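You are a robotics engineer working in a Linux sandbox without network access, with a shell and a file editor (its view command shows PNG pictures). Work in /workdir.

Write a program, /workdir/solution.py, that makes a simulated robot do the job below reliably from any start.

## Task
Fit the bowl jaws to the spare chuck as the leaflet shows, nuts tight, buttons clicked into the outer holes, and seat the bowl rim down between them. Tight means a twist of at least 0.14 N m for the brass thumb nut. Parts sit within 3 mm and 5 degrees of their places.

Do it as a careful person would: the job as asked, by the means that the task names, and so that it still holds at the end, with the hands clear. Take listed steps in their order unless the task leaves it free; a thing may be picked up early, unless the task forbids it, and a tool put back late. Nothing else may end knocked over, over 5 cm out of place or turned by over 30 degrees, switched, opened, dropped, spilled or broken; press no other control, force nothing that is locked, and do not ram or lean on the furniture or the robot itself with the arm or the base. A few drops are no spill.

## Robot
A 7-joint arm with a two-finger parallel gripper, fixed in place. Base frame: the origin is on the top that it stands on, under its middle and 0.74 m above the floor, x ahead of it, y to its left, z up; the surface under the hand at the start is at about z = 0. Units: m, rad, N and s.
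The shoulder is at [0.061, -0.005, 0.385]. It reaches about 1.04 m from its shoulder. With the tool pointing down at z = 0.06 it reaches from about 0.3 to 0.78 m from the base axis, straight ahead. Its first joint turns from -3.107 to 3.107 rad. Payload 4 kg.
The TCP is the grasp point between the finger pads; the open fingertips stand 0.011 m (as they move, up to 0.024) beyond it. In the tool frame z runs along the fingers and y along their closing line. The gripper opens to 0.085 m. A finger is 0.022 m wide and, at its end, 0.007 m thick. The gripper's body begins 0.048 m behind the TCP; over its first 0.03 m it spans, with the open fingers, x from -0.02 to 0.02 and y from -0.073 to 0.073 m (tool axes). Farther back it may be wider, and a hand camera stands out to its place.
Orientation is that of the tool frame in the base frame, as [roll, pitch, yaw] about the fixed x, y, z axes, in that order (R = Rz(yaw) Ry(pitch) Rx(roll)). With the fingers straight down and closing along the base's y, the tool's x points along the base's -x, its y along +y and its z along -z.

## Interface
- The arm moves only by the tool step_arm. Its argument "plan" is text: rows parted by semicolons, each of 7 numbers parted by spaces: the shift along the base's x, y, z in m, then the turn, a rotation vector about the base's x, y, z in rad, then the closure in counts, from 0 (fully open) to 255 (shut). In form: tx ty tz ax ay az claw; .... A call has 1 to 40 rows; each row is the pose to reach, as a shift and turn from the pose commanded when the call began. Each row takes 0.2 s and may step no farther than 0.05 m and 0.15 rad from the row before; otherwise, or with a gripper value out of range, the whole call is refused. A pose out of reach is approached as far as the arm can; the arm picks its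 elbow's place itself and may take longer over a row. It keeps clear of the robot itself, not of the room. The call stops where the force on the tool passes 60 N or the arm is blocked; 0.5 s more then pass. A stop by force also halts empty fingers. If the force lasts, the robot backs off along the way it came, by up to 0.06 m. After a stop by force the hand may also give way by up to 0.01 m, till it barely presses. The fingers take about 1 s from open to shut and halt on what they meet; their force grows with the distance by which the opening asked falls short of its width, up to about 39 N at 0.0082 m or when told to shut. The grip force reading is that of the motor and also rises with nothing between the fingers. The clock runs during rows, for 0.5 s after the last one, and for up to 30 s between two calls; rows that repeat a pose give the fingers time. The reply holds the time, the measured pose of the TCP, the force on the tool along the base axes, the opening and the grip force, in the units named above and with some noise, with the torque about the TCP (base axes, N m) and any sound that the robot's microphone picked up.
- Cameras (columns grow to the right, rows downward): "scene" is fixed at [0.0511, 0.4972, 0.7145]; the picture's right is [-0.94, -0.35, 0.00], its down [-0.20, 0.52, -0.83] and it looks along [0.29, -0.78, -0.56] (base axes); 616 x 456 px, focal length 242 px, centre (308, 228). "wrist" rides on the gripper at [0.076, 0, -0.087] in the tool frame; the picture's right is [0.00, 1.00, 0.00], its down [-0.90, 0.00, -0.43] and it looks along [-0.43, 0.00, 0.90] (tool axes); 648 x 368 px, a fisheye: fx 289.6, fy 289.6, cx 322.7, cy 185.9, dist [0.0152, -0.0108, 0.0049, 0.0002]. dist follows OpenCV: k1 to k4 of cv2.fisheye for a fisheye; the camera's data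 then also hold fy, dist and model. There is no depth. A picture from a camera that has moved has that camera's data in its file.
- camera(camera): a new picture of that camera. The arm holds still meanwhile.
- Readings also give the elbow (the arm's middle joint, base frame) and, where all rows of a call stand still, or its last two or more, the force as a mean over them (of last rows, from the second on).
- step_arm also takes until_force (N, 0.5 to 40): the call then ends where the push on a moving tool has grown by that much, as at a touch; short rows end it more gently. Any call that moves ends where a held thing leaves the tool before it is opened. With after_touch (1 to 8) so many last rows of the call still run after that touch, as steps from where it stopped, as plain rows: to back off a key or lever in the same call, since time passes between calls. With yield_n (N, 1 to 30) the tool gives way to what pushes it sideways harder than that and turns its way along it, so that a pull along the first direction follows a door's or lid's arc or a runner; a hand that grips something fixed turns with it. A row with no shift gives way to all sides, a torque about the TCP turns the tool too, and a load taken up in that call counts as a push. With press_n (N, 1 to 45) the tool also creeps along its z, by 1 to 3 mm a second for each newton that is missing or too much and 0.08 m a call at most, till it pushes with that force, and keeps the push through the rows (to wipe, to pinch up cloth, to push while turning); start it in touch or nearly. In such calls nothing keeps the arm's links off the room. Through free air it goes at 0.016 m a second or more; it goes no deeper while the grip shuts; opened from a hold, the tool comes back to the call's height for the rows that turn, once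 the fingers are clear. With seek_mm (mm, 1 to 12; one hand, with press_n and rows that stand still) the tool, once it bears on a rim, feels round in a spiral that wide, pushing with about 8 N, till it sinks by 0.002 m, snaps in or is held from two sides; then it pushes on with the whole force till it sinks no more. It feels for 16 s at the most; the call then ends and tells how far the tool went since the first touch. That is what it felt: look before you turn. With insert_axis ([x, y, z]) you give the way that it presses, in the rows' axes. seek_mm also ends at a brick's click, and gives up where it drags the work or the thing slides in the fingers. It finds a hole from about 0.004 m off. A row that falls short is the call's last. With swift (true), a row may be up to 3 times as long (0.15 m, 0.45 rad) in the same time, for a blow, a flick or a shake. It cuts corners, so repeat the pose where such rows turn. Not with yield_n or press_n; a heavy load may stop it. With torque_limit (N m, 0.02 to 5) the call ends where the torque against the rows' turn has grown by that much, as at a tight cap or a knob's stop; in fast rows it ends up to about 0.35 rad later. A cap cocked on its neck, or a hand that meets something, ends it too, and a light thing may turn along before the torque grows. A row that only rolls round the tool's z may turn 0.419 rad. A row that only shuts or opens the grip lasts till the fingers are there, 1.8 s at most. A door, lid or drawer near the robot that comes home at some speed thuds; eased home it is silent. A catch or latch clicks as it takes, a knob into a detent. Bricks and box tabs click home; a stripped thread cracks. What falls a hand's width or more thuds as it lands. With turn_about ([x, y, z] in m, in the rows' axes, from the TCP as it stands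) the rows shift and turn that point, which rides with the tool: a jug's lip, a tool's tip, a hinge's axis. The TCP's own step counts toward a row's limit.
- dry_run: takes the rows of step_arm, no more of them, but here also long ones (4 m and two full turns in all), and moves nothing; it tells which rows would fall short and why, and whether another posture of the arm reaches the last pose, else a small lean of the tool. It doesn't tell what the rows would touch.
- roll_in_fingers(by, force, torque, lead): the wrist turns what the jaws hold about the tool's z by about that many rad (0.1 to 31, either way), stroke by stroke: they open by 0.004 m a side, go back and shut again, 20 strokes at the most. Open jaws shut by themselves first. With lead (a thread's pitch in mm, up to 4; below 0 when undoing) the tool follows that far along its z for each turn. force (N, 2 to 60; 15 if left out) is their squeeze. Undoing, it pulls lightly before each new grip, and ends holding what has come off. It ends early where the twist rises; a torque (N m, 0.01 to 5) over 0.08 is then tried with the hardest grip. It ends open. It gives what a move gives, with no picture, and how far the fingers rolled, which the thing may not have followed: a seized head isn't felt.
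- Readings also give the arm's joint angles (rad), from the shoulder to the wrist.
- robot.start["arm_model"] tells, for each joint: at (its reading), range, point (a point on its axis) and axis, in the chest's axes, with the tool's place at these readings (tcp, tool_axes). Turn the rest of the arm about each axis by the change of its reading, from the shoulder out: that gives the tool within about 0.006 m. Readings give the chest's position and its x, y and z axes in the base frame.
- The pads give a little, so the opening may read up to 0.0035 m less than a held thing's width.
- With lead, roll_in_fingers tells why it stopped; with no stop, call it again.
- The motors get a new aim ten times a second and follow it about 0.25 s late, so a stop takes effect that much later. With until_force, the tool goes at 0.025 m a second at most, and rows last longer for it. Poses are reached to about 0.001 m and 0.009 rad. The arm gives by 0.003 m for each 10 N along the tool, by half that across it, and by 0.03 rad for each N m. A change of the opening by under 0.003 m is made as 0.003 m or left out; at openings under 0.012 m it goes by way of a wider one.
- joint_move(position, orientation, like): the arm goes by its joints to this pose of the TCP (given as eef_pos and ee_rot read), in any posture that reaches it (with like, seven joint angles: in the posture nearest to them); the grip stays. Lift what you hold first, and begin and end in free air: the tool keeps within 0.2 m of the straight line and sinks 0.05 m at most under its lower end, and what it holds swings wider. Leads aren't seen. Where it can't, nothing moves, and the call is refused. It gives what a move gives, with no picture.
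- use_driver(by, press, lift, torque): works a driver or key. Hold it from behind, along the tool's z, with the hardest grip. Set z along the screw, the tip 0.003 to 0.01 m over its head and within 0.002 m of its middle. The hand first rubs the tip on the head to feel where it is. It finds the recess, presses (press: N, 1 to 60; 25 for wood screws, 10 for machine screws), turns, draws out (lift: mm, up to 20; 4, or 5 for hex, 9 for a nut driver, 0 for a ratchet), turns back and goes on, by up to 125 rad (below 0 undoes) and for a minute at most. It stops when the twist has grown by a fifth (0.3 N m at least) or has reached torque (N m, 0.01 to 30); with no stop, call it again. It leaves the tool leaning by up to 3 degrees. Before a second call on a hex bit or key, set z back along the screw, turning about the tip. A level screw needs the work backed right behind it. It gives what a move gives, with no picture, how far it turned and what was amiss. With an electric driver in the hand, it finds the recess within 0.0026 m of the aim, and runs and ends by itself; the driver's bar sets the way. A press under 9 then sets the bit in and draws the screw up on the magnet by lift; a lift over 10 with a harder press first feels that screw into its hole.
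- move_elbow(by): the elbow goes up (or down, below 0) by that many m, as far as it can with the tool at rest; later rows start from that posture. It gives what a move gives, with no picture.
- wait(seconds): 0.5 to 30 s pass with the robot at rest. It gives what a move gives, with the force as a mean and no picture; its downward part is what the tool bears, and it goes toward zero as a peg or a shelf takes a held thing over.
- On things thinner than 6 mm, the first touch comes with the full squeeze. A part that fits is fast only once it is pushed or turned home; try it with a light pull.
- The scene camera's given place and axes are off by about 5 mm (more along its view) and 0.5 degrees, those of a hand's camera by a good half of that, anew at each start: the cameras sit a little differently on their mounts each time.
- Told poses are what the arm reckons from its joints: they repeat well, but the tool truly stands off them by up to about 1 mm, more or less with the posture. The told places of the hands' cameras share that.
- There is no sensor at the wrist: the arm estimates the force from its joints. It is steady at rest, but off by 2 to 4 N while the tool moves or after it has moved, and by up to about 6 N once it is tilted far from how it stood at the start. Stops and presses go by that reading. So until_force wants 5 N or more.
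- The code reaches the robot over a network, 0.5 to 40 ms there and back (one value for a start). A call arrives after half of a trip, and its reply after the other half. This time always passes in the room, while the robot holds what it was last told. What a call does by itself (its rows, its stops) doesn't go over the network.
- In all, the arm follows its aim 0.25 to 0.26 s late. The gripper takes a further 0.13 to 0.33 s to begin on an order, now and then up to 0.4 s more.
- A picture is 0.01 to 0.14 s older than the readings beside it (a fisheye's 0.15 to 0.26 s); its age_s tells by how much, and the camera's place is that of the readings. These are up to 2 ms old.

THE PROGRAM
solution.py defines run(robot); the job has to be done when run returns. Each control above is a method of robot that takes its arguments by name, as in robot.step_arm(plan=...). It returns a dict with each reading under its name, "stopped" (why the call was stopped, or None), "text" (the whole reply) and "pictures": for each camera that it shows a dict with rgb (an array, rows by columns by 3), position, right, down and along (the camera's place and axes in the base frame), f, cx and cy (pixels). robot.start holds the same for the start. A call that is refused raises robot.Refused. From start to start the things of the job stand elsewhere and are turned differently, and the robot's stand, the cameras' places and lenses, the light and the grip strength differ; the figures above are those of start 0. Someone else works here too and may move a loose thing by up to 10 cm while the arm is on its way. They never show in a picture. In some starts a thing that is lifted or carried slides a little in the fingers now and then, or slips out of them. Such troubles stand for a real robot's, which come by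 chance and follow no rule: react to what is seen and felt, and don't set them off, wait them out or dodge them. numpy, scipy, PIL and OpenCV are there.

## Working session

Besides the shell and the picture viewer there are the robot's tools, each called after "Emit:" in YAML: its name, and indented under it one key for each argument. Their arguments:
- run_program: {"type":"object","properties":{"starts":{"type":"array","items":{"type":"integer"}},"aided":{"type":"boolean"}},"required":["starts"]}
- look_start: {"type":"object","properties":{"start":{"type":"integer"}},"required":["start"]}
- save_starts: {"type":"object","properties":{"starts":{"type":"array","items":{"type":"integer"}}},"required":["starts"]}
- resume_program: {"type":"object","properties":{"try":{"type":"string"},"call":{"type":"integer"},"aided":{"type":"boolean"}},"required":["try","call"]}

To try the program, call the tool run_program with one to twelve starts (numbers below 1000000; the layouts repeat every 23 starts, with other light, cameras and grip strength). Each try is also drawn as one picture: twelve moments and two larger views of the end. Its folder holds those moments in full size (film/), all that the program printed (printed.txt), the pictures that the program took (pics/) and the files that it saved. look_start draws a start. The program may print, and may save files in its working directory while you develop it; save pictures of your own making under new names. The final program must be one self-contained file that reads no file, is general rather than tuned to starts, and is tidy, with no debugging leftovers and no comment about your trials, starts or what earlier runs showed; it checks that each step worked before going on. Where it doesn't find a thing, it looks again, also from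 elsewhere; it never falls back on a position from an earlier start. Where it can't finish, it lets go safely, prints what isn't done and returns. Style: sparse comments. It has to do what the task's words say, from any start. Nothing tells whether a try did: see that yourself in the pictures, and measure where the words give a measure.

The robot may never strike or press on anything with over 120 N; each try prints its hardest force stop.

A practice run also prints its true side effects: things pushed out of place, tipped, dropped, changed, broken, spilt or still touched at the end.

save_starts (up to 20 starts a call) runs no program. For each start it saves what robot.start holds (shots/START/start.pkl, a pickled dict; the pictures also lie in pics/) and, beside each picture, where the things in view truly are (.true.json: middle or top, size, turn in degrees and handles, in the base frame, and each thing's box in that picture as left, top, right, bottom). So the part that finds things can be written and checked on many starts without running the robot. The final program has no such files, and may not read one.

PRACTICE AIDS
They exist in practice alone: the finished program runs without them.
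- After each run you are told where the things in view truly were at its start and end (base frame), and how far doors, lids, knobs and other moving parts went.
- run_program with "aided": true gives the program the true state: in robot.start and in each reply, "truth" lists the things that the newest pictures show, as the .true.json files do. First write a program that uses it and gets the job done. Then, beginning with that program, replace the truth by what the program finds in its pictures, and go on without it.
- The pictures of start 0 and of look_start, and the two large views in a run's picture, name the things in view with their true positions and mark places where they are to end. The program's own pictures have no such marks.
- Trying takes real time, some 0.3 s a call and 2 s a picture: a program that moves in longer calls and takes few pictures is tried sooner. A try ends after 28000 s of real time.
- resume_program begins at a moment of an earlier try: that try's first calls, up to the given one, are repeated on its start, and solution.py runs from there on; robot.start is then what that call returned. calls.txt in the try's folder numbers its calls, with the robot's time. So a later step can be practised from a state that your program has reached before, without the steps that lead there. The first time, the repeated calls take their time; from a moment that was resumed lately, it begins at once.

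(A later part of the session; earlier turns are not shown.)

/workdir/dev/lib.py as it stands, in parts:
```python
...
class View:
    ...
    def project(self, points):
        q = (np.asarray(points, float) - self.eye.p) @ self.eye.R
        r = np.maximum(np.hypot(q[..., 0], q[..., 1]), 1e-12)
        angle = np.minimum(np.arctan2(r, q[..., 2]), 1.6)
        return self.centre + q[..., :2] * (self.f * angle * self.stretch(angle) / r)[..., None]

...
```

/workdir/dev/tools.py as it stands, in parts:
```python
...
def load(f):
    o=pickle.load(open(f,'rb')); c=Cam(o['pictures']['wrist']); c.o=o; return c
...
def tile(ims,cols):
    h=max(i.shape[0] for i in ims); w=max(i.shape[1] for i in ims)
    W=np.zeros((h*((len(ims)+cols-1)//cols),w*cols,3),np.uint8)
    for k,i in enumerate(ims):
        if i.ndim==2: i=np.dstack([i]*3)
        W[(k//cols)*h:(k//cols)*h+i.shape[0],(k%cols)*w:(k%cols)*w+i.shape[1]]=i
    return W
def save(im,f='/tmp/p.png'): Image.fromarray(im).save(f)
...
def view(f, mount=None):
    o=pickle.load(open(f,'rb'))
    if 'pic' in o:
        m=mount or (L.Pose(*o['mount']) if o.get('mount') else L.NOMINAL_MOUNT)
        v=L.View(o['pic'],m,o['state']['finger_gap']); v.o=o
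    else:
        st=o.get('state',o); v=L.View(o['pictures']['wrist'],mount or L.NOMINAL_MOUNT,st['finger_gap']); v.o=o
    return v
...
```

```bash
cd /workdir/dev; cat src/e_find.py src/f_room.py src/g_plan.py
```

```text
LEVEL = [0.008, 0.008, 0, 0, 0, 0.15]
FREE = [0.008, 0.008, 0.008, 0.15, 0.15, 0.15]


def below(view):
    """The middle of what a view shows of the table."""
    return view.on_level(view.centre - [0, 30], 0.0)


def find_chuck(view):
    """The bare chuck, by its cross of dark slides."""
    def regions(x, y):
        r, across = np.hypot(x, y), np.minimum(np.abs(x), np.abs(y))
        return ((across < 0.01) & (r > 0.019) & (r < 0.056)) | (r < 0.01), (across > 0.014) & (r < 0.043)

    plan = Plan([view], below(view), 0.55, 2.5 * MM, SLIDE_Z)
    for guess in plan.search(-plan.shade, regions, 0.06, np.arange(0, 90, 7.5) * DEG, 0.3, 0.6, 5):
        fit = Fit([view], chuck_shape, guess.shifted(-SLIDE_Z * Z), [0.008] * 3 + [0, 0, 0.15], (4, 3, 2, 1.5, 1.5))
        if fit.holds(0.65, 180) and abs(fit.pose.p[2]) < 0.025:
            ray = unit(fit.pose(SLIDE_Z * Z) - view.eye.p)
            return Pose(fit.pose.p - ray * fit.pose.p[2] / ray[2], fit.pose.R)
    return None


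def wooden_patches(views, centre, reach, half, most):
    def regions(x, y):
        out = np.maximum(np.abs(x) - half[0], np.abs(y) - half[1])
        return (out > -0.025) & (out < -0.004), (out > 0.004) & (out < 0.025)

    plan = Plan(views, centre, reach + 0.21, 5 * MM, BOARD_Z)
    wood = np.clip(plan.yellow - np.median(plan.yellow[plan.seen]), -0.1, 0.35)
    guesses = plan.search(wood, regions, 0.21, np.arange(0, 180, 4) * DEG, 0.1, 0.3, 6, 0.4)
    return [Pose(at_height(guess.p, 0), guess.R) for guess in guesses if apart(guess.p, centre) < reach][:most]


def fit_board(views, near, chuck):
    """The size and pose of the board near this place; its x points away from the chuck."""
    found = []
    for half in (JAW_BOARD, BUTTON_BOARD):
        for guess in wooden_patches(views, near, 0.12, half, 1):
            R = max((guess.R @ yawed(k * math.pi / 2) for k in range(4)), key=lambda R: R[:, 0] @ (guess.p - chuck.p))
            fit = Fit(views, board_shape(half), Pose(guess.p, R), LEVEL, (10, 7, 5, 3, 2, 1.5))
            found.append((fit.match, half, fit.pose))
    match, half, pose = max(found, key=lambda f: f[0], default=(0, None, None))
    return (half, pose) if match > 0.45 else None


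def find_leaflet(views, chuck, row):
    """The leaflet, by its white lower edge; `row` is the heading of the line of boards."""
    def regions(x, y):
        within = (np.abs(x) < 0.205) & (y > 0.003) & (y < 0.016)
        return within, (np.abs(x) < 0.24) & (y > -0.016) & (y < 0.016) & ((y < -0.003) | (np.abs(x) > 0.215))

    plan = Plan(views, chuck.p, 0.55, 4 * MM, 0)
    angles = [row + side + d * DEG for side in (0, math.pi) for d in range(-20, 21, 2)]
    guesses = plan.search(plan.shade - 1.5 * plan.yellow, regions, 0.25, angles, 0.3, 0.4, 4, 0.4)
    fits = [Fit(views, leaflet_shape, guess, [0.02, 0.01, 0, 0, 0, 0.1], (14, 10, 6, 3, 2, 1.5))
            for guess in guesses if guess.inv()(chuck.p)[1] < 0]
    return max(fits, key=lambda f: f.match * f.count, default=None)


def dark_spots(view, centre, half, z):
    plan = Plan([view], centre, half, 0.8 * MM, z)
    shade = np.where(plan.seen, plan.shade, -6).astype(np.float32)
    shade = cv2.GaussianBlur(shade, (0, 0), 1.0)
    depth = cv2.morphologyEx(shade, cv2.MORPH_BLACKHAT, cv2.getStructuringElement(cv2.MORPH_ELLIPSE, (17, 17)))
    depth = np.minimum(depth, 1.5)
    score = cv2.GaussianBlur(depth, (0, 0), 2.5) - cv2.GaussianBlur(depth, (0, 0), 5)
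    return np.array([plan.places[c] for c in plan.peaks(score * plan.seen, 0.07, 3 * MM, 250)]).reshape(-1, 3)


def hole_patterns(spots):
    """Sets of spots that lie as a plate's holes do, in any oblique view. The best come first."""
    xy, found = spots[:, :2], []
    weights = np.c_[HOLES[:, :2], np.ones(6)] @ np.linalg.inv(np.c_[HOLES[[0, 4, 5], :2], np.ones(3)])
    unskew = np.linalg.inv(HOLES[4:, :2] - HOLES[0, :2])
    for i, stud in enumerate(xy):
        near = np.nonzero(np.linalg.norm(xy - stud, axis=1) < 0.056)[0]
        if len(near) < 5:
            continue
        pairs = np.array([p for p in itertools.permutations(near, 2) if i not in p])
        trios = np.concatenate([np.tile(stud, (len(pairs), 1, 1)), xy[pairs]], 1)
        skew = unskew @ (trios[:, 1:] - stud)
        scale = np.linalg.svd(skew, compute_uv=False)
        sane = (np.linalg.det(skew) > 0) & (scale[:, 1] > 0.4) & (scale[:, 0] > 0.75) & (scale[:, 0] < 1.5)
        gaps = np.linalg.norm((weights @ trios[sane])[:, :, None] - xy[near], axis=3)
        for gap in gaps:
            hit = gap.min(1) < 2.6 * MM
            if hit.sum() >= 5:
                found.append((np.minimum(gap.min(1), 4 * MM).sum(), near[gap.argmin(1)], hit))
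    return [(index, hit) for _, index, hit in sorted(found, key=lambda f: f[0])]


def plate_poses(view, places, hit):
    """The poses of a plate whose holes are seen toward these places."""
    rays = unit(places[hit] - view.eye.p)
    ahead = unit(rays.mean(0))
    frame = Pose(view.eye.p, np.array([unit(cross(Y, ahead)), cross(ahead, unit(cross(Y, ahead))), ahead]).T)
    local = rays @ frame.R
    _, turns, shifts, _ = cv2.solvePnPGeneric(HOLES[hit], local[:, :2] / local[:, 2:], np.eye(3), None,
                                              flags=cv2.SOLVEPNP_IPPE)
    return [frame @ Pose(t.ravel(), turn(r)) for r, t in zip(turns, shifts) if np.all(np.isfinite(r))]


def laid_flat(view, plate, z):
    middle = view.on_level(view.project(plate(PLATE_MID)), z)
    tips = view.on_level(view.project(plate(PLATE_CORNERS[[0, 3]])), z)
    R = yawed(heading(tips[1] - tips[0]))
    return Pose(middle - R @ PLATE_MID, R)


def find_plates(view, centre, half, z=BOARD_Z + PLATE_T):
    """Fits of the plates that this view shows, flat or leaning."""
    spots = dark_spots(view, centre, half, z)
    fits, used = [], set()
    for index, hit in hole_patterns(spots)[:40]:
        if used & set(index[hit]):
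            continue
        poses = plate_poses(view, spots[index], hit)
        tries = [Fit([view], plate_shape, p, [0.01, 0.01, 0.01, 0.2, 0.2, 0.2], (3, 3, 2, 1.5, 1.5))
                 for p in poses if p.R[2, 2] > 0.5 and -0.02 < p(PLATE_MID)[2] < z + 0.05]
        fit = max(tries, key=lambda f: f.match, default=None)
        if fit and fit.holds(0.7, 130):
            fits.append(fit)
            used |= set(index[hit])
    return fits


def blobs(plan, image, radius, floor):
    """Places where a disc of this radius stands out in the image, and by how much."""
    n = int((radius + 0.012) / plan.cell)
    r = np.hypot(*np.meshgrid(np.arange(-n, n + 1), np.arange(-n, n + 1))) * plan.cell
    (inside, seen), (around, _) = plan.mean(image, r < 0.9 * radius), plan.mean(image, (r > radius + 0.005) & (r < radius + 0.012))
    score = (inside - around) * (seen > 0.7)
    return [(plan.places[c], score[c]) for c in plan.peaks(score, floor, radius, 14)]


def find_parts(view, room, kind, centre, half):
    """The parts of one kind that this view shows near a place."""
    if kind is PLATE:
        return [Part(PLATE, room.rested(view, fit.pose)) for fit in find_plates(view, centre, half)]
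    sunk = 0.04 if kind is BOWL else 0.004
    plan = Plan([view], centre, half + kind.radius, 3 * MM if kind is BOWL else 1.2 * MM, BOARD_Z + kind.height - sunk)
    image, floor = (plan.yellow - plan.red, 0.12) if kind is NUT else (plan.red, 0.45)
    parts = []
    for place, score in blobs(plan, image, kind.radius * 0.95, floor):
        top = room.landing(view, place, kind.height - sunk) + sunk * Z
        fit = Fit([view], kind.shape, Pose(top), [0.005, 0.005, 0, 0, 0, 0], (6, 4, 2.5, 1.5, 1.5))
        if fit.count > 45 and fit.match + 0.3 * min(score, 1) > 0.75:
            parts.append(Part(kind, fit.pose))
    return parts


def box(low, high):
    return np.array(list(itertools.product(*zip(low, high))), float)


@functools.lru_cache(maxsize=64)
def hand_points(gap):
    """Spheres (place and radius) that cover the fingers and the hand, in the tool's frame."""
    h, t = gap / 2, tip_length(gap)
    pad = np.array([(0, 0), (3.5, 0), (7, 0), (0, 6), (8.5, 6), (0, 13), (11, 13), (0, 23), (14, 23), (0, 36), (14, 36)]) * MM
    link = np.array([(8, 44), (24, 44), (28, 60)]) * MM
    points = [[x * MM, s * (h + y), t - z, 0] for s in (-1, 1) for x in (-11, -5.5, 0, 5.5, 11) for y, z in pad]
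    points += [[x, s * (h + y), t - z, 0.008] for s in (-1, 1) for x in (-0.013, 0.013) for y, z in link]
    points += [[0, s * y, -0.075, 0.024] for s in (-1, 1) for y in (0.02, 0.05)]
    points += [[0, 0, z, 0.046] for z in (-0.115, -0.16, -0.21, -0.26)] + [[-0.04, 0, -0.1, 0.024]]
    points += [[0.082, 0, -0.098, 0.024]] + [[0.057, y, -0.148, 0.026] for y in (-0.03, 0, 0.03)]
    return np.array(points)


class Room:
    """What stands on the bench, as convex solids."""

    def __init__(self, kin):
        self.kin = kin
        self.chuck = self.leaflet = None
        self.boards, self.pegs = {}, []
        self.loose, self.fitted = [], []
        foot = at_height(kin.shoulder, 0)
        self.stand = [np.array([[0, 0, 1.0, 0]]), solid(foot + box((-0.16, -0.13, 0.05), (0.075, 0.225, 0.1))),
                      solid(foot + turned_hull([(0.055, 0), (0.06, 0.43)]))]
        self.rebuild()

    def rebuild(self):
        self.fixed = self.stand + [solid(p + box((-0.003, -0.003, 0), (0.003, 0.003, 0.007))) for p in self.pegs]
        self.fixed += [solid(pose(box((-x, -y, 0), (x, y, BOARD_Z)))) for (x, y), pose in self.boards.items()]
        if self.leaflet:
            self.fixed.append(solid(self.leaflet(np.vstack([SHEET, box((-0.21, 0, 0), (0.21, 0.195, 0.006))]))))
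        if self.chuck:
            self.fixed += [solid(self.chuck(turned_hull(profile, 12))) for profile in
                           ([(0.07, 0), (0.07, 0.02)], [(0.059, 0), (0.059, SLIDE_Z)])]
            self.fixed += [solid(self.seat(k)(hole + box((-0.003, -0.003, -PLATE_T), (0.003, 0.003, top))))
                           for k in range(4) for hole, top in zip(HOLES, (STUD_Z - DECK_Z, 0))]

    def seat(self, k):
        return self.chuck @ Pose(DECK_Z * Z, yawed(k * math.pi / 2))

    def parts(self, kind, fitted=False):
        return [part for part in (self.fitted if fitted else self.loose) if part.kind is kind]

    def floor(self, p):
        """The height of the surface at this place."""
        if self.chuck and apart(p, self.chuck.p) < PLATE_OUT and len(self.parts(PLATE, True)) == 4:
            return DECK_Z
        on_board = any(np.all(np.abs(pose.inv()(p)[:2]) < half) for half, pose in self.boards.items())
        return BOARD_Z if on_board else 0.0

    def landing(self, view, place, height):
        """Where the line of sight through a place comes within this height of a surface."""
        for level in (DECK_Z, BOARD_Z, 0.0):
            p = view.on_level(view.project(place), level + height)
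            if self.floor(p) >= level:
                return p

    def rested(self, view, plate):
        """A plate's pose, made exact where it lies flat."""
        level = PLATE_T + (BOARD_Z if plate(PLATE_MID)[2] > PLATE_T + BOARD_Z / 2 else 0)
        if plate.tilt < 7 * DEG and abs(plate(PLATE_MID)[2] - level) < 0.006:
            fit = Fit([view], plate_shape, laid_flat(view, plate, level), LEVEL, (2, 1.5, 1.5))
            if fit.match > Fit([view], plate_shape, plate, FREE, (1.5,)).match - 0.1:
                return fit.pose
        return plate

    def gauge(self, without=None):
        """A function that tells how far spheres are from everything but one part."""
        solids = self.fixed + [part.solid for part in self.loose + self.fitted if part is not without]
        planes, starts = np.vstack(solids), np.cumsum([0] + [len(s) for s in solids[:-1]])

        def clearance(pose, spheres):
            outside = np.maximum.reduceat(pose(spheres[:, :3]) @ planes[:, :3].T + planes[:, 3], starts, axis=1)
            return float(np.min(outside.min(1) - spheres[:, 3]))
        return clearance

    def forearm(self, q):
        """The tool's pose at these joint angles, and spheres round the forearm in its frame."""
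        pose, joints, _ = self.kin.forward(q)
        return pose, np.c_[pose.inv()(np.linspace(joints[3], joints[5], 6)), np.full(6, 0.06)]

    def note(self, view, kind, found):
        """Takes in the parts that a view shows."""
        found = [part for part in found if all(norm(part.middle - other.middle) > 0.008 for other in self.parts(kind, True))]
        near = min(kind.radius * 1.6, 0.04)
        old = [part for part in self.parts(kind) if all(apart(part.middle, new.middle) > near for new in found)]
        old.sort(key=lambda part: view.sees(view.project(part.pose(kind.hull))).mean())
        self.loose = [part for part in self.loose if part.kind is not kind]
        self.loose += (found + old)[:kind.count - len(self.parts(kind, True))]


class Grip:
    """A way to hold a part: the tool's pose in the part's frame."""

    def __init__(self, kind, hold, lean, depth):
        middle, angle, self.width = hold
        self.opening, self.lean = self.width + kind.play, lean
        self.square = kind is not PLATE or (self.width < 0.06 and abs(lean) < 23 * DEG)
        corner = -0.011 * np.clip(lean / (35 * DEG), -1, 1)
        R = hand_axes(angle, lean)
        anchor = middle - (depth - (0.011 - abs(corner)) * abs(math.sin(lean))) * Z
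        self.tool = Pose(anchor - R @ [corner, 0, tip_length(self.width)], R)
        self.cost = (2 * abs(lean) + 1.5 * max(-lean, 0) + 150 * (kind.depths[0] - depth)
                     + (0 if self.square else 1.0) + (0.8 if kind is PLATE and self.width > 0.06 else 0))


def grips_of(kind):
    leans = np.arange(-30, 66 if kind is PLATE else 41, 5) * DEG
    return sorted((Grip(kind, hold, lean, depth) for hold in kind.holds for lean in leans for depth in kind.depths),
                  key=lambda grip: grip.cost)


GRIPS = {kind: grips_of(kind) for kind in KINDS}


class Planner:
    """Chooses poses and paths that the arm can reach and that touch nothing."""

    def __init__(self, arm, room):
        self.arm, self.room, self.kin = arm, room, arm.kin

    def effort(self, pose, spheres, clearance, margin):
        """What it costs to go to a pose; None where it is out of reach or too tight."""
        if not self.kin.in_span(pose):
            return None
        room = clearance(pose, spheres)
        q = self.kin.posture(pose) if room > margin else None
        if q is None or clearance(*self.room.forearm(q)) < 0:
            return None
        return (0.05 * np.abs(q - self.arm.q).max() + 100 * max(2.5 * MM - room, 0)
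                + max(abs(q[6]) - 2.4, 0) + abs(q[2]))

    def approachable(self, pose, way, spheres, clearance, margin):
        steps = [pose.shifted(way * d) for d in (0.008, 0.018, 0.035)]
        return (all(self.kin.in_span(p) and clearance(p, spheres) > margin for p in steps)
                and self.kin.posture(steps[-1]) is not None)

    def grip(self, part, margin=0.6 * MM, like=None):
        """The cost of the best grip for a loose part, and that grip. `like` is a tool pose to keep near."""
        clearance, best = self.room.gauge(part), (math.inf, None)
        for grip in GRIPS[part.kind]:
            if grip.cost > best[0]:
                break
            pose = part.pose @ grip.tool
            change = 0 if like is None else 2 * norm(turn_of(pose.R @ like.R.T))
            if grip.cost + change > best[0] or not self.kin.in_span(pose):
                continue
            wide = hand_points(grip.opening)
            cost = self.effort(pose, np.vstack([wide, hand_points(grip.width)]), clearance, margin)
            if cost is None or cost + grip.cost + change > best[0]:
                continue
            if part.kind is PLATE and grip.square and self.seating(PLATE, grip, grip.tool.inv()) is None:
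                cost += 1.0
            if self.approachable(pose, way_out(part), wide, clearance, margin):
                best = min(best, (cost + grip.cost + change, grip), key=lambda option: option[0])
        return best

    def seats(self, kind):
        """The places that are still free for this kind."""
        room = self.room
        if kind is PLATE:
            seats = [room.seat(k) for k in range(4)]
        elif kind is NUT:
            seats = [Pose(room.seat(k)(HOLES[0] + NUT_H * Z)) for k in range(4)]
        elif kind is BUTTON:
            seats = [Pose(plate.pose(hole + BUTTON_H * Z)) for plate in room.parts(PLATE, True) for hole in HOLES[4:]]
        else:
            seats = [Pose(room.chuck((DECK_Z + BOWL_H) * Z))]
        return [seat for seat in seats if all(apart(seat(kind.middle), part.middle) > 0.01 for part in room.parts(kind, True))]

    def seating(self, kind, grip, held):
        """The free seat that is best reached with a part held so."""
        clearance, options = self.room.gauge(), []
        spheres = hand_points(grip.opening)
        for seat in self.seats(kind):
            for angle in [0] if kind is PLATE else np.arange(0, 360, 15) * DEG:
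                place = seat @ Pose((0, 0, 0), yawed(angle))
                pose = place @ held.inv()
                cost = self.effort(pose, spheres, clearance, 0.3 * MM)
                if cost is not None and self.kin.posture(pose.shifted(0.05 * Z)) is not None:
                    options.append((cost + 0.3 * abs(wrap(heading(pose.R[:, 0]) - self.kin.azimuth(pose.p))), place))
        return min(options, key=lambda option: option[0], default=(0, None))[1]

    def parking(self, kind, grip, held):
        """A free, level place to put a part down, where it can be taken squarely."""
        clearance, options = self.room.gauge(), []
        for (half, board), x, y in itertools.product(self.room.boards.items(), *[np.arange(-0.2, 0.21, 0.025)] * 2):
            spot = board([x, y, 0])
            radius = apart(spot, self.kin.shoulder)
            for angle in np.arange(0, 360, 30) * DEG if 0.3 < radius < 0.7 else ():
                level = self.room.floor(spot)
                place = Pose(at_height(spot, level + kind.height), yawed(angle)) @ Pose(-kind.middle)
                options.append((norm(spot - self.arm.pose.p) + 0.3 * (level == 0) + 0.1 * norm(turn_of((place @ held.inv()).R @ self.arm.pose.R.T)),
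                                level, place))
        for _, level, place in sorted(options, key=lambda option: option[0]):
            rim = kind.middle + (kind.hull - kind.middle) * 1.35
            if any(self.room.floor(p) != level for p in place(rim)):
                continue
            if clearance(place.shifted((0.004 - kind.height) * Z), np.c_[rim * [1, 1, 0], np.zeros(len(rim))]) < 0.0039:
                continue
            pose = (place @ held.inv()).shifted(3 * MM * Z)
            if self.effort(pose, hand_points(grip.opening), clearance, 0.5 * MM) is None:
                continue
            again = self.grip(Part(kind, place))[1]
            if again and again.square and self.approachable(pose, Z, hand_points(grip.opening), clearance, 0):
                return place
        return None

    def vantage(self, point, distance):
        """A pose from which the camera looks down on a point."""
        clearance, spheres, options = self.room.gauge(), hand_points(FULL_GAP), []
        spot = self.arm.mount(unit([0, -0.12, 1]) * distance)
        for side, lean in itertools.product(np.arange(-3, 4) * 0.8, np.arange(0, 1.1, 0.16)):
            R = hand_axes(self.kin.azimuth(point) + side, lean)
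            cost = self.effort(Pose(point - R @ spot, R), spheres, clearance, 0.025)
            if cost is not None:
                options.append((cost + abs(lean - 0.32) + 0.03 * abs(side), Pose(point - R @ spot, R)))
        return min(options, key=lambda option: option[0], default=(0, None))[1]

    def spanned(self, pose):
        """This pose, drawn in or out till the arm spans it."""
        out = toward(self.kin.azimuth(pose.p)) * (-1 if self.kin.span(pose) > 0.5 else 1)
        return next((p for p in (pose.shifted(d * out) for d in np.arange(0, 0.25, 0.005)) if self.kin.in_span(p)), pose)

    def raised(self, pose, z):
        return pose if pose.p[2] >= z else self.spanned(Pose(at_height(pose.p, z), pose.R))

    def route(self, goal, spheres):
        """The stops of the lowest clear way to a goal, by the joints."""
        clearance, best = self.room.gauge(), (-math.inf, None)
        start = self.arm.pose
        need = min(0.015, clearance(start, spheres) - MM, clearance(goal, spheres) - MM)
        for z in (0, 0.1, 0.13, 0.16, 0.19, 0.23, 0.28, 0.34):
            stops = [p for p in (self.raised(start, z), self.raised(goal, z)) if p is not start and p is not goal] + [goal]
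            postures = [self.arm.q] + [self.kin.posture(p) for p in stops]
            if any(q is None for q in postures):
                continue
            least = math.inf
            for a, b in zip(postures, postures[1:]):
                for q in np.linspace(a, b, 2 + int(np.abs(b - a).max() / 0.025))[1:]:
                    pose, forearm = self.room.forearm(q)
                    least = min(least, clearance(pose, np.vstack([spheres, forearm])))
                    if least < min(need, best[0]):
                        break
            if least >= need:
                return stops
            best = max(best, (least, stops), key=lambda option: option[0])
        return best[1] if best[0] > 0.002 else None


def way_out(part):
    return part.pose.R[:, 2] if part.pose.tilt < 45 * DEG else Z
```

```bash
cd /workdir/dev; cat src/h_job.py; cat devwrap.py notes.sh tools.py ex10.py
```

```text
class Hand:
    """Moves about the room, looks, and picks parts up and puts them down."""

    def __init__(self, robot):
        self.arm = Arm(robot)
        self.room = Room(self.arm.kin)
        self.planner = Planner(self.arm, self.room)
        self.kind = self.grip = self.held = self.held_seen = None

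    def spheres(self):
        hand = hand_points(round(self.arm.gap, 3))
        if self.held is None:
            return hand
        return np.vstack([hand, np.c_[self.held(self.kind.hull), np.zeros(len(self.kind.hull))]])

    def check(self):
        """Raises a setback if the last move lost the part or was stopped."""
        self.check_grip()
        if self.arm.stopped:
            raise Setback('a move was stopped: %s' % self.arm.stopped)

    def check_grip(self):
        if self.held is not None and self.arm.gap < self.grip.width - max(0.005, 0.2 * self.grip.width):
            self.held = None
            raise Setback('the %s slipped out of the fingers' % self.kind.name)

    def travel(self, goal):
        stops = self.planner.route(goal, self.spheres())
        if stops is None:
            raise Setback('no clear way')
        for stop in stops:
            self.arm.swing(stop)
            self.check()

    def move(self, goal, step=0.01, exact=False):
        self.arm.move(goal, step=step, rest=2)
        self.check()
        if exact:
            self.arm.settle(goal)
            self.check()

    def touch(self, d, step, force=6):
        """Moves till something is felt, and tells whether it was."""
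        free = self.arm.shift(d, step=step, until_force=force, rest=0)
        self.check_grip()
        return not free

    def look(self):
        self.arm.pause()
        return self.arm.look()

    def scan(self, view, centre, half, kinds=KINDS):
        """Notes the parts that a view shows near a place."""
        if self.room.leaflet:
            view.blank(self.room.leaflet(SHEET))
        found = []
        for kind in kinds:
            parts = find_parts(view, self.room, kind, centre, half)
            self.room.note(view, kind, parts)
            found += [part for part in parts if part in self.room.loose]
        return found

    def view_of(self, point, distance):
        pose = self.planner.vantage(point, distance)
        if pose is None:
            return None
        self.travel(pose)
        return self.look()

    def search(self, kinds, centre, enough):
        """Looks at a place and then round it till enough has been found."""
        self.arm.grip(FULL_GAP)
        out = self.arm.kin.azimuth(centre)
        spots = [(centre, 0.32)] + [(centre + 0.15 * toward(out + a * DEG), 0.24) for a in (0, 90, 270, 180)]
        for spot, distance in spots:
            view = self.view_of(at_height(spot, BOARD_Z), distance)
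            if view:
                self.scan(view, spot, distance * 0.8, kinds)
            if enough():
                return True
        return False

    def locate(self, part, grip):
        """Looks at a part from two heights. Gives it anew, or None if it has gone."""
        views, kind = [], part.kind
        for height in (0.075, 0.03):
            pose = (part.pose @ grip.tool).shifted(height * way_out(part))
            if views:
                self.move(self.planner.spanned(pose), step=0.015)
            else:
                self.travel(self.planner.spanned(pose))
            views.append(self.look())
            near = [p for p in self.scan(views[-1], part.middle, 0.13) if p.kind is kind and apart(p.middle, part.middle) < 0.012]
            if not near:
                self.room.loose = [p for p in self.room.loose if p is not part]
                return None
            part = near[0]
        fit = Fit(views, kind.shape, part.pose, FREE if kind is PLATE else [0.005] * 3 + [0.03, 0.03, 0], (3, 2, 1.5, 1.5))
        note('located', kind.name, fit.match, (fit.pose(kind.middle) - part.middle) * 1000, fit.pose(kind.middle), fit.pose.tilt / DEG, part.pose.tilt / DEG)
        if norm(fit.pose(kind.middle) - part.middle) > 1.5 * MM or part.pose.tilt > 0:
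            self.room.loose.remove(part)
            part = Part(kind, fit.pose)
            self.room.loose.append(part)
        return part

    def pick(self, kind):
        options = [(*self.planner.grip(part, -3 * MM), part) for part in self.room.parts(kind)]
        cost, grip, part = min(options, key=lambda option: option[0])
        if grip is None:
            self.room.loose.remove(part)
            raise Setback('no grip on a %s can be reached' % kind.name)
        self.arm.grip(max(grip.opening, 0.055))
        part = self.locate(part, grip)
        if part is None:
            raise Setback('a %s is not where it was' % kind.name)
        grip = self.planner.grip(part, like=self.arm.pose)[1]
        if grip is None:
            raise Setback('no grip on a %s is clear' % kind.name)
        note('grip', grip.width, grip.lean / DEG, grip.cost)
        pose, way = part.pose @ grip.tool, way_out(part)
        if norm(turn_of(pose.R @ self.arm.pose.R.T)) > 0.3:
            self.travel(pose.shifted(0.035 * way))
        self.arm.grip(grip.opening)
        self.move(pose.shifted(0.016 * way), exact=True)
        if self.touch(-0.016 * way, 0.004, 8) and norm(self.arm.pose.p - pose.p) > 2 * MM:
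            raise Setback('the fingers met something beside a %s' % kind.name)
        self.arm.settle(pose)
        held = self.arm.pose.inv() @ part.pose
        self.arm.grip(0)
        self.room.loose.remove(part)
        if abs(self.arm.gap - grip.width) > 0.004:
            raise Setback('the fingers did not take the %s' % kind.name)
        self.kind, self.grip, self.held, self.held_seen = kind, grip, held, None
        if kind is not PLATE:
            self.held.p[1] = 0
        self.feel(self.look())
        self.move(self.arm.aim.shifted(0.012 * way), step=0.004)
        self.move(self.planner.spanned(self.arm.aim.shifted(0.025 * Z)))

    def feel(self, view):
        """Measures how the part sits in the fingers."""
        kind, start = self.kind, self.held_seen or self.held
        loose = [0.008, 0.004, 0.008, 0.1, 0.15, 0.1] if kind is PLATE else [0.004, 0.001, 0.004, 0, 0.05, 0]
        fit = Fit([view], kind.shape, view.tool @ start, loose, axes=view.tool.R)
        seen = view.tool.inv() @ fit.pose
        note('feel %.2f %d' % (fit.match, fit.count), (seen(kind.middle) - start(kind.middle)) * 1000, turn_of(seen.R @ start.R.T) / DEG, self.arm.gap)
        if fit.match < 0.45:
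            raise Setback('the %s is not seen in the fingers' % kind.name)
        if kind is PLATE:
            self.held = seen
        elif self.held_seen is None:
            self.held_seen = seen
        else:
            slide, sight = seen.p - start.p, unit(start.p - self.arm.mount.p)
            if norm(cross(slide, sight)) > 0.25 * MM or abs(slide @ sight) > 1.5 * MM:
                twist = seen.R @ start.R.T
                self.held = Pose(self.held.p + slide, (twist if norm(turn_of(twist)) > 3 * DEG else np.eye(3)) @ self.held.R)
                self.held_seen = seen

    def release(self, lift=0.03):
        self.arm.grip(self.grip.opening)
        self.held = None
        self.move(self.planner.spanned(self.arm.aim.shifted(lift * Z)), step=0.008)

    def park(self):
        """Puts the held part down on a free, level place."""
        kind, place = self.kind, self.planner.parking(self.kind, self.grip, self.held)
        if place is None:
            raise Failed('there is no free place for a %s' % kind.name)
        self.travel(self.planner.spanned((place @ self.held.inv()).shifted(0.03 * Z)))
        self.feel(self.look())
        self.move((place @ self.held.inv()).shifted(0.018 * Z))
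        self.touch(-0.024 * Z, 0.003)
        self.release()
        self.room.loose.append(Part(kind, place))


class Job(Hand):
    def find_work(self):
        """Finds the chuck, trues the camera on it, and maps the bench."""
        arm, room = self.arm, self.room
        chuck = find_chuck(self.look())
        self.move(self.planner.spanned(Pose(at_height(arm.aim.p, 0.35), arm.aim.R)), step=0.03)
        ahead = arm.kin.azimuth(arm.pose.p)
        for side, lean in ((1.6, 0), (0, 0), (-1.6, 0), (0, 0.45), (1.6, 0.45), (-1.6, 0.45)):
            if chuck is None:
                self.travel(self.planner.spanned(Pose(arm.aim.p, hand_axes(ahead + side, lean))))
                chuck = find_chuck(self.look())
        if chuck is None:
            raise Failed('the chuck is not to be seen')
        ahead, views = arm.kin.azimuth(chuck.p), []
        for side, lean, height, back, aside in ((0, 0.3, 0.34, 0.03, 0), (0, 0, 0.22, 0.03, 0), (-1.8, 0, 0.155, 0.04, 0),
                                                (-0.7, 0, 0.15, 0.03, 0.06), (0.7, 0, 0.15, 0.04, -0.06),
                                                (1.8, 0, 0.155, 0.03, 0)):
            place = at_height(chuck.p, height) + yawed(ahead + side) @ [-back, aside, 0]
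            self.travel(self.planner.spanned(Pose(place, hand_axes(ahead + side, lean))))
            views.append(self.look())
            if len(views) < 3:
                chuck = find_chuck(views[-1]) or chuck
        fit = Fit(views[1:], chuck_shape, chuck, [0.01, 0.01, 0, 0, 0, 0.1], (10, 8, 6, 4, 2.5, 1.5, 1.5), mount=arm.mount)
        note('cal', fit.match, fit.pose.p)
        if fit.match < 0.75:
            raise Setback('the chuck is not seen clearly')
        arm.mount, room.chuck = fit.mount, fit.pose
        views[0].eye = views[0].tool @ arm.mount
        patches = wooden_patches(views, chuck.p, 0.38, BUTTON_BOARD, 3)
        if not patches:
            raise Setback('the boards are not to be seen')
        leaflet = find_leaflet(views, room.chuck, heading(patches[0].p - chuck.p))
        note('leaflet', leaflet.match, leaflet.count, leaflet.pose.p)
        room.leaflet = leaflet.pose if leaflet and leaflet.holds(0.35, 60) else None
        room.rebuild()
        for patch in patches:
            view = self.view_of(patch.p, 0.36) if len(room.boards) < 2 else None
            board = view and fit_board([view], patch.p, room.chuck)
            if board:
                room.boards.setdefault(*board)
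                room.rebuild()
                self.scan(view, patch.p, 0.25)
        if len(room.boards) < 2:
            raise Setback('a board is not to be seen')
        board = room.boards[JAW_BOARD]
        if len(room.parts(PLATE) + room.parts(NUT)) < 8:
            self.search((PLATE, NUT), board.p, lambda: len(room.parts(PLATE) + room.parts(NUT)) == 8)
        front = np.sign(sum(board.inv()(nut.middle)[1] for nut in room.parts(NUT)))
        room.pegs = [board([x, 0.1 * front, BOARD_Z]) for x in (-0.09, -0.03, 0.03, 0.09)]
        room.rebuild()
        note('found', [len(room.parts(k)) for k in KINDS])

    def assembly_shape(self, eye):
        """The edges of the chuck and of the plates on it, in the chuck's frame."""
        plates = [self.room.chuck.inv() @ part.pose for part in self.room.parts(PLATE, True)]
        bare = [k for k in range(4) if all(abs(wrap(heading(p.R[:, 0]) - k * math.pi / 2)) > 0.5 for p in plates)]
        rows = [chuck_shape(eye, bare)] if bare else []
        for plate in plates:
            own = deck_shape(plate.inv()(eye))
            rows.append(np.c_[plate(own[:, :3]), own[:, 3:6] @ plate.R.T, own[:, 6:9] @ plate.R.T, own[:, 9]])
        return np.vstack(rows)

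    def sight(self, view):
        """Corrects the chuck's place, and that of all on it, by a view from close by."""
        room = self.room
        view = copy.copy(view)
        view.clear = view.clear.copy()
        if self.held is not None:
            view.blank((view.tool @ self.held)(self.kind.hull))
        for part in room.fitted:
            if part.kind is not PLATE:
                view.blank(part.pose(part.kind.hull[part.kind.hull[:, 2] > -part.kind.height - MM]))
        fit = Fit([view], self.assembly_shape, room.chuck, [0.002, 0.002, 0, 0, 0, 0.01], (4, 2.5, 1.5, 1.5))
        note('sight %.2f %d' % (fit.match, fit.count), (fit.pose.p - room.chuck.p) * 1000, turn_of(fit.pose.R @ room.chuck.R.T)[2] / DEG)
        if not fit.holds(0.5, 40):
            return Pose((0, 0, 0))
        change = fit.pose @ room.chuck.inv()
        room.chuck, room.fitted = fit.pose, [Part(part.kind, change @ part.pose) for part in room.fitted]
        room.rebuild()
        return change

    def offer(self, hover):
        """Brings the held part exactly over a free seat. Gives the seat."""
        seat = self.planner.seating(self.kind, self.grip, self.held)
        if seat is None:
            raise Setback('no seat can be reached with this grip')
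        self.travel((seat @ self.held.inv()).shifted((hover + 0.022) * Z))
        for height in (hover + 0.022, hover, hover, hover):
            view = self.look()
            self.feel(view)
            seat = self.sight(view) @ seat
            goal = (seat @ self.held.inv()).shifted(hover * Z)
            note('offer', (goal.p - view.tool.p) * 1000)
            if height == hover and apart(goal.p, view.tool.p) < 0.2 * MM and norm(turn_of(goal.R @ view.tool.R.T)) < 0.01:
                break
            self.move(goal, exact=True)
        return seat

    def above(self, seat):
        """How far the held part stands above its seat."""
        return ((self.arm.pose @ self.held)(self.kind.middle) - seat(self.kind.middle))[2]

    def lower(self, seat, within, step):
        """Lowers the held part onto its seat; where it stands higher than it should, feels round for the hole."""
        self.touch(-(self.above(seat) + 0.002) * Z, step)
        note('lower', self.above(seat) * 1000, self.arm.force)
        if self.above(seat) > within:
            self.arm.send([self.arm.aim] * 3, press_n=9, seek_mm=3, insert_axis=[0, 0, -1])
            self.check_grip()
            note('seek', self.above(seat) * 1000, self.arm.stopped)
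        if self.above(seat) > within:
            raise Setback('the %s does not go onto its seat' % self.kind.name)

    def confirm(self, kind, seat, within):
        """Looks whether a part sits in its seat, and counts it if so."""
        view = self.look()
        loose = FREE if kind is PLATE else [0.002, 0.002, 0.004, 0.05, 0.05, 0] if kind is BOWL else [0.0002, 0.0002, 0.004, 0.03, 0.03, 0]
        fit = Fit([view], kind.shape, seat, loose)
        off = fit.pose(kind.middle) - seat(kind.middle)
        note('confirm', kind.name, '%.2f %d' % (fit.match, fit.count), off * 1000, fit.pose.tilt / DEG)
        if fit.match < 0.45 or norm(off) > within or fit.pose.tilt > 4 * DEG:
            return False
        if kind is PLATE:
            self.sight(view)
            seat = Fit([view], deck_shape, seat, [0.0006, 0.0006, 0, 0, 0, 0.02], (2, 1.5)).pose
        self.room.fitted.append(Part(kind, seat))
        return True

    def seat_plate(self):
        if not self.grip.square or self.planner.seating(PLATE, self.grip, self.held) is None:
            return self.park()
        seat = self.offer(0.027)
        self.lower(seat, 2 * MM, 0.002)
        self.release()
        if not self.confirm(PLATE, seat, 2 * MM):
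            raise Setback('a jaw plate is not flat on its slide')

    def fit_nut(self):
        seat = self.offer(0.017)
        self.lower(seat, 9 * MM, 0.0012)
        self.release(0.02)
        self.tighten(seat)

    def tighten(self, seat):
        arm = self.arm
        upright = hand_axes(arm.kin.azimuth(seat.p))
        for _ in range(6):
            pose = Pose(seat.p + (tip_length(2 * NUT_R) - 0.008) * Z, upright)
            self.travel(pose.shifted(0.025 * Z))
            view = self.look()
            seat = self.sight(view) @ seat
            pose = Pose(at_height(seat.p, pose.p[2]), upright)
            self.move(pose, step=0.005, exact=True)
            arm.roll(31, 0.2)
            tight = 'twist' in (arm.stopped or '')
            note('roll', arm.stopped, arm.reply.get('fingers rolled'))
            if tight:
                self.move(Pose(pose.p, arm.pose.R), exact=True)
                arm.roll(2, 0.3)
                note('roll', arm.stopped, arm.reply.get('fingers rolled'))
            self.move(arm.aim.shifted(0.025 * Z), step=0.008)
            if tight and self.confirm(NUT, seat, 1.5 * MM):
                return
        raise Failed('a thumb nut does not come tight')

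    def click_button(self):
        arm = self.arm
        seat = self.offer(0.014)
        self.lower(seat, 8.2 * MM, 0.001)
        rest = arm.force[2]
        for _ in range(22):
            if 'snap' in arm.text or arm.force[2] - rest > 40:
                break
            arm.shift(-0.001 * Z, rest=2)
            self.check_grip()
        note('pushed', self.above(seat) * 1000, 'snap' in arm.text, arm.force)
        self.release()
        if not self.confirm(BUTTON, seat, 2 * MM):
            raise Setback('a button is not home')

    def seat_bowl(self):
        seat = self.offer(0.024)
        self.touch(-(self.above(seat) + 0.002) * Z, 0.0015)
        note('bowl', self.above(seat) * 1000, self.arm.force)
        self.release(0.05)
        if not self.confirm(BOWL, seat, 2.5 * MM):
            raise Setback('the bowl is not seated')

    def recover(self):
        """Gets clear after a setback."""
        if self.held is None:
            self.arm.grip(max(self.arm.gap + 0.01, 0.03) if self.arm.claw == 255 else self.arm.gap)
        self.arm.move(self.planner.spanned(self.arm.aim.shifted(0.04 * Z)), step=0.01)

    def do(self):
        self.find_work()
        room = self.room
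        for kind, fit, board in ((PLATE, self.seat_plate, JAW_BOARD), (NUT, self.fit_nut, JAW_BOARD),
                                 (BUTTON, self.click_button, BUTTON_BOARD), (BOWL, self.seat_bowl, BUTTON_BOARD)):
            setbacks = 0
            while len(room.parts(kind, True)) < kind.count:
                try:
                    if self.held is None:
                        if not room.parts(kind) and not self.search([kind], room.boards[board].p, lambda: room.parts(kind)):
                            raise Failed('a %s is not to be found' % kind.name)
                        self.pick(kind)
                    fit()
                except Setback as why:
                    print('Setback: %s.' % why)
                    setbacks += 1
                    if setbacks > 5:
                        raise Failed(why)
                    self.recover()


def run(robot):
    job = Job(robot)
    try:
        job.do()
        print('Done.')
    except (Failed, Setback) as why:
        print('Not done: %s.' % why)


import pickle as _pickle
_run = run


class _Spy:
    def __init__(self, robot):
        self._r, self.start, self.Refused, self._n, self._k = robot, robot.start, robot.Refused, 0, 0
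        self._last = robot.start
        self._log = open('log.txt', 'w')

    def __getattr__(self, name):
        def call(**kw):
            self._k += 1
            o = getattr(self._r, name)(**kw)
            short = {k: v for k, v in kw.items() if k != 'plan'}
            if 'plan' in kw:
                rows = kw['plan'].split(';')
                short['rows'] = (len(rows), rows[-1])
            if name == 'camera':
                pic = o['pictures'][kw['camera']]
                _pickle.dump(dict(pic=pic, state={k: v for k, v in self._last.items() if k not in ('pictures', 'truth')}, truth=o.get('truth'),
                                  mount=(_ARM[0].mount.p, _ARM[0].mount.R) if _ARM else None), open('v%04d_%s.pkl' % (self._k, kw['camera']), 'wb'))
                self.truth = o.get('truth')
                self._log.write('%d camera %s\n' % (self._k, kw['camera']))
            else:
                if 'eef_pos' in o:
                    self._last = o
                text = ' | '.join(l for l in o['text'].split('\n') if not l.startswith(('chest', 'elbow', 'joints allow', 'truth')))
                self._log.write('%d %s %s\n     -> %s\n' % (self._k, name, short, text))
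            self._log.flush()
            return o
        return call


_ARM = []
_init = Arm.__init__


def _init2(self, robot):
    _init(self, robot)
    _ARM[:] = [self]


Arm.__init__ = _init2


def run(robot):
    import builtins
    spy = _Spy(robot)
    _print = builtins.print

    def both(*a, **k):
        _print('[%d]' % spy._k, *a, **k)
        _print('##', *a, file=spy._log)
    globals()['print'] = both

    def note(*a):
        _print('##', *[round(float(x), 4) if isinstance(x, (float, np.floating)) else x.round(4) if isinstance(x, np.ndarray) else x for x in a], file=spy._log)
    globals()['note'] = note
    np.set_printoptions(precision=4, suppress=True, linewidth=200)
    _run(spy)
#!/bin/bash
# notes.sh RUN : the notes of a try with the numbers of their calls
awk '/^[0-9]+ /{n=$1} /^##/{ $1=""; print n ":" $0 }' /workdir/runs/$1*/log.txt | cut -c1-${2:-170}
import sys,pickle,glob,json
sys.path.insert(0,'/workdir/dev')
from base import *
from PIL import Image
def load(f):
    o=pickle.load(open(f,'rb')); c=Cam(o['pictures']['wrist']); c.o=o; return c
def rect(c,ctr,z,half,res,yaw=0):
    n=int(2*half/res); g=(np.arange(n)-n/2+.5)*res
    X,Y=np.meshgrid(g,-g)
    P=np.stack([X,Y,0*X],-1)@rz(yaw).T+[ctr[0],ctr[1],z]
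    uv=c.project(P).astype(np.float32)
    return cv2.remap(c.rgb,uv[...,0],uv[...,1],cv2.INTER_CUBIC)
def grid(im,half,res,step=0.01):
    im=im.copy(); n=im.shape[0]
    for k in range(-int(half/step),int(half/step)+1):
        i=int(round(n/2-.5+k*step/res))
        if 0<=i<n:
            col=np.array([255,0,0]) if k==0 else np.array([0,255,255])
            im[i,:]=im[i,:]*.6+col*.4; im[:,i]=im[:,i]*.6+col*.4
    return im
def tile(ims,cols):
    h=max(i.shape[0] for i in ims); w=max(i.shape[1] for i in ims)
    W=np.zeros((h*((len(ims)+cols-1)//cols),w*cols,3),np.uint8)
    for k,i in enumerate(ims):
        if i.ndim==2: i=np.dstack([i]*3)
        W[(k//cols)*h:(k//cols)*h+i.shape[0],(k%cols)*w:(k%cols)*w+i.shape[1]]=i
    return W
def save(im,f='/tmp/p.png'): Image.fromarray(im).save(f)
import importlib, lib as L
def view(f, mount=None):
    o=pickle.load(open(f,'rb'))
    if 'pic' in o:
        m=mount or (L.Pose(*o['mount']) if o.get('mount') else L.NOMINAL_MOUNT)
        v=L.View(o['pic'],m,o['state']['finger_gap']); v.o=o
    else:
        st=o.get('state',o); v=L.View(o['pictures']['wrist'],mount or L.NOMINAL_MOUNT,st['finger_gap']); v.o=o
    return v
def draw(v,items,s=1,im=None):
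    im=cv2.resize(v.rgb,None,fx=s,fy=s,interpolation=cv2.INTER_CUBIC) if im is None else im
    for shape,pose in items:
        rows=shape(pose.inv()(v.eye.p)); uv=v.project(pose(rows[:,:3]))
        for p,k in zip(uv,v.sees(uv)):
            q=np.round((p+.5)*s-.5).astype(int)
            if 0<=q[0]<im.shape[1] and 0<=q[1]<im.shape[0]: im[q[1],q[0]]=(255,0,0) if k else (0,0,255)
    return im
np.set_printoptions(precision=4, suppress=True, linewidth=200)


def run(robot):
    job = Job(robot); job.find_work(); arm = job.arm; out = []
    for kind, n in ((NUT, 2), (BUTTON, 1)):
        parts = sorted(job.room.parts(kind), key=lambda p: abs(apart(p.middle, arm.kin.shoulder) - 0.5))[:n]
        for part in parts:
            az = arm.kin.azimuth(part.middle); ids = []
            arm.grip(0.055)
            for side in (-2.6, -1.57, 0, 1.57, 2.6):
                pose = Pose(part.middle + 0.013 * Z, hand_axes(az + side))
                if arm.kin.posture(pose) is None or arm.kin.posture(pose.shifted(0.07 * Z)) is None:
                    continue
                for h in (0.07, 0.025):
                    job.travel(pose.shifted(h * Z)); job.look(); ids.append(robot._k)
            out.append((kind.name, part.pose.p, ids))
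    import pickle
    pickle.dump(out, open('sets.pkl', 'wb'))
```

```bash
cd /workdir/dev; ls ../runs | tail -8; cat > n1.py <<'E'
from tools import *
import glob
ims=[]
for r in sorted(glob.glob('../runs/020_*')):
    sets=pickle.load(open(r+'/sets.pkl','rb'))
    print(r,[(s[0],s[1],len(s[2])) for s in sets])
    for name,p,ids in sets[::2]:
        for i in ids[:4]:
            v=view(r+'/v%04d_wrist.pkl'%i)
            uv=v.project(p-0.005*L.Z).round().astype(int)
            c=v.rgb[max(uv[1]-30,0):uv[1]+30,uv[0]-30:uv[0]+30]
            ims.append(cv2.resize(c,None,fx=3,fy=3,interpolation=cv2.INTER_CUBIC))
save(tile(ims,8))
o=pickle.load(open(r+'/v%04d_wrist.pkl'%i,'rb'))
for t in o['truth']: print(t)
E
python3 n1.py | cut -c1-260
```

```text
017_start45
018_start1
019_start1
020_start10
020_start16
020_start19
020_start3
020_start5
../runs/020_start10 [('thumb nut', array([ 0.6611, -0.0815,  0.032 ]), 10), ('thumb nut', array([ 0.7033, -0.1238,  0.032 ]), 10), ('button', array([0.4233, 0.1336, 0.034 ]), 10)]
../runs/020_start16 [('thumb nut', array([ 0.6612, -0.0816,  0.032 ]), 10), ('thumb nut', array([ 0.6857, -0.1309,  0.032 ]), 10), ('button', array([0.4311, 0.1459, 0.034 ]), 10)]
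../runs/020_start19 [('thumb nut', array([ 0.6501, -0.0776,  0.032 ]), 10), ('thumb nut', array([ 0.6911, -0.1214,  0.032 ]), 10), ('button', array([0.4244, 0.1353, 0.034 ]), 10)]
../runs/020_start3 [('thumb nut', array([ 0.661 , -0.0813,  0.032 ]), 10), ('thumb nut', array([ 0.724 , -0.1256,  0.032 ]), 10), ('button', array([0.4262, 0.1455, 0.034 ]), 10)]
../runs/020_start5 [('thumb nut', array([ 0.4664, -0.1542,  0.032 ]), 10), ('thumb nut', array([ 0.4192, -0.1908,  0.032 ]), 10), ('button', array([0.6311, 0.1453, 0.034 ]), 10)]
{'name': 'spare chuck', 'centre': [0.501, 0.074, 0.051], 'size': [0.14, 0.14, 0.102], 'yaw': -123.0, 'tilt': 0, 'foot_top_z': [0.0, 0.102]}
{'name': 'jaw plate', 'centre': [0.23, -0.233, 0.02], 'size': [0.107, 0.059, 0.01], 'yaw': -140.0, 'tilt': 17, 'foot_top_z': [0.0, 0.041]}
{'name': 'jaw plate', 'centre': [0.409, -0.112, 0.023], 'size': [0.107, 0.059, 0.01], 'yaw': -160.0, 'tilt': 0, 'foot_top_z': [0.018, 0.028]}
{'name': 'jaw plate', 'centre': [0.18, -0.08, 0.02], 'size': [0.107, 0.059, 0.01], 'yaw': -104.0, 'tilt': 29, 'foot_top_z': [-0.012, 0.053]}
{'name': 'jaw plate', 'centre': [0.376, -0.025, 0.023], 'size': [0.107, 0.059, 0.01], 'yaw': -145.0, 'tilt': 0, 'foot_top_z': [0.018, 0.028]}
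{'name': 'turned bowl', 'centre': [0.628, 0.278, 0.046], 'size': [0.112, 0.112, 0.056], 'yaw': 37.0, 'tilt': 0, 'foot_top_z': [0.018, 0.074]}
{'name': 'brass thumb nut', 'centre': [0.316, -0.286, 0.025], 'size': [0.021, 0.021, 0.014], 'yaw': -105.0, 'tilt': 0, 'foot_top_z': [0.018, 0.032]}
{'name': 'rubber button', 'centre': [0.663, 0.105, 0.022], 'size': [0.016, 0.016, 0.025], 'yaw': 37.0, 'tilt': 0, 'foot_top_z': [0.009, 0.034]}
{'name': 'rubber button', 'centre': [0.703, 0.135, 0.022], 'size': [0.016, 0.016, 0.025], 'yaw': 37.0, 'tilt': 0, 'foot_top_z': [0.009, 0.034]}
{'name': 'brass thumb nut', 'centre': [0.373, -0.229, 0.025], 'size': [0.021, 0.021, 0.014], 'yaw': 38.0, 'tilt': 0, 'foot_top_z': [0.018, 0.032]}
{'name': 'rubber button', 'centre': [0.743, 0.165, 0.022], 'size': [0.016, 0.016, 0.025], 'yaw': 37.0, 'tilt': 0, 'foot_top_z': [0.009, 0.034]}
{'name': 'rubber button', 'centre': [0.783, 0.194, 0.022], 'size': [0.016, 0.016, 0.025], 'yaw': 37.0, 'tilt': 0, 'foot_top_z': [0.009, 0.034]}
{'name': 'brass thumb nut', 'centre': [0.42, -0.192, 0.025], 'size': [0.021, 0.021, 0.014], 'yaw': 38.0, 'tilt': 0, 'foot_top_z': [0.018, 0.032]}
{'name': 'rubber button', 'centre': [0.633, 0.145, 0.022], 'size': [0.016, 0.016, 0.025], 'yaw': 37.0, 'tilt': 0, 'foot_top_z': [0.009, 0.034]}
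{'name': 'rubber button', 'centre': [0.673, 0.175, 0.022], 'size': [0.016, 0.016, 0.025], 'yaw': 37.0, 'tilt': 0, 'foot_top_z': [0.009, 0.034]}
{'name': 'brass thumb nut', 'centre': [0.467, -0.155, 0.025], 'size': [0.021, 0.021, 0.014], 'yaw': 38.0, 'tilt': 0, 'foot_top_z': [0.018, 0.032]}
```

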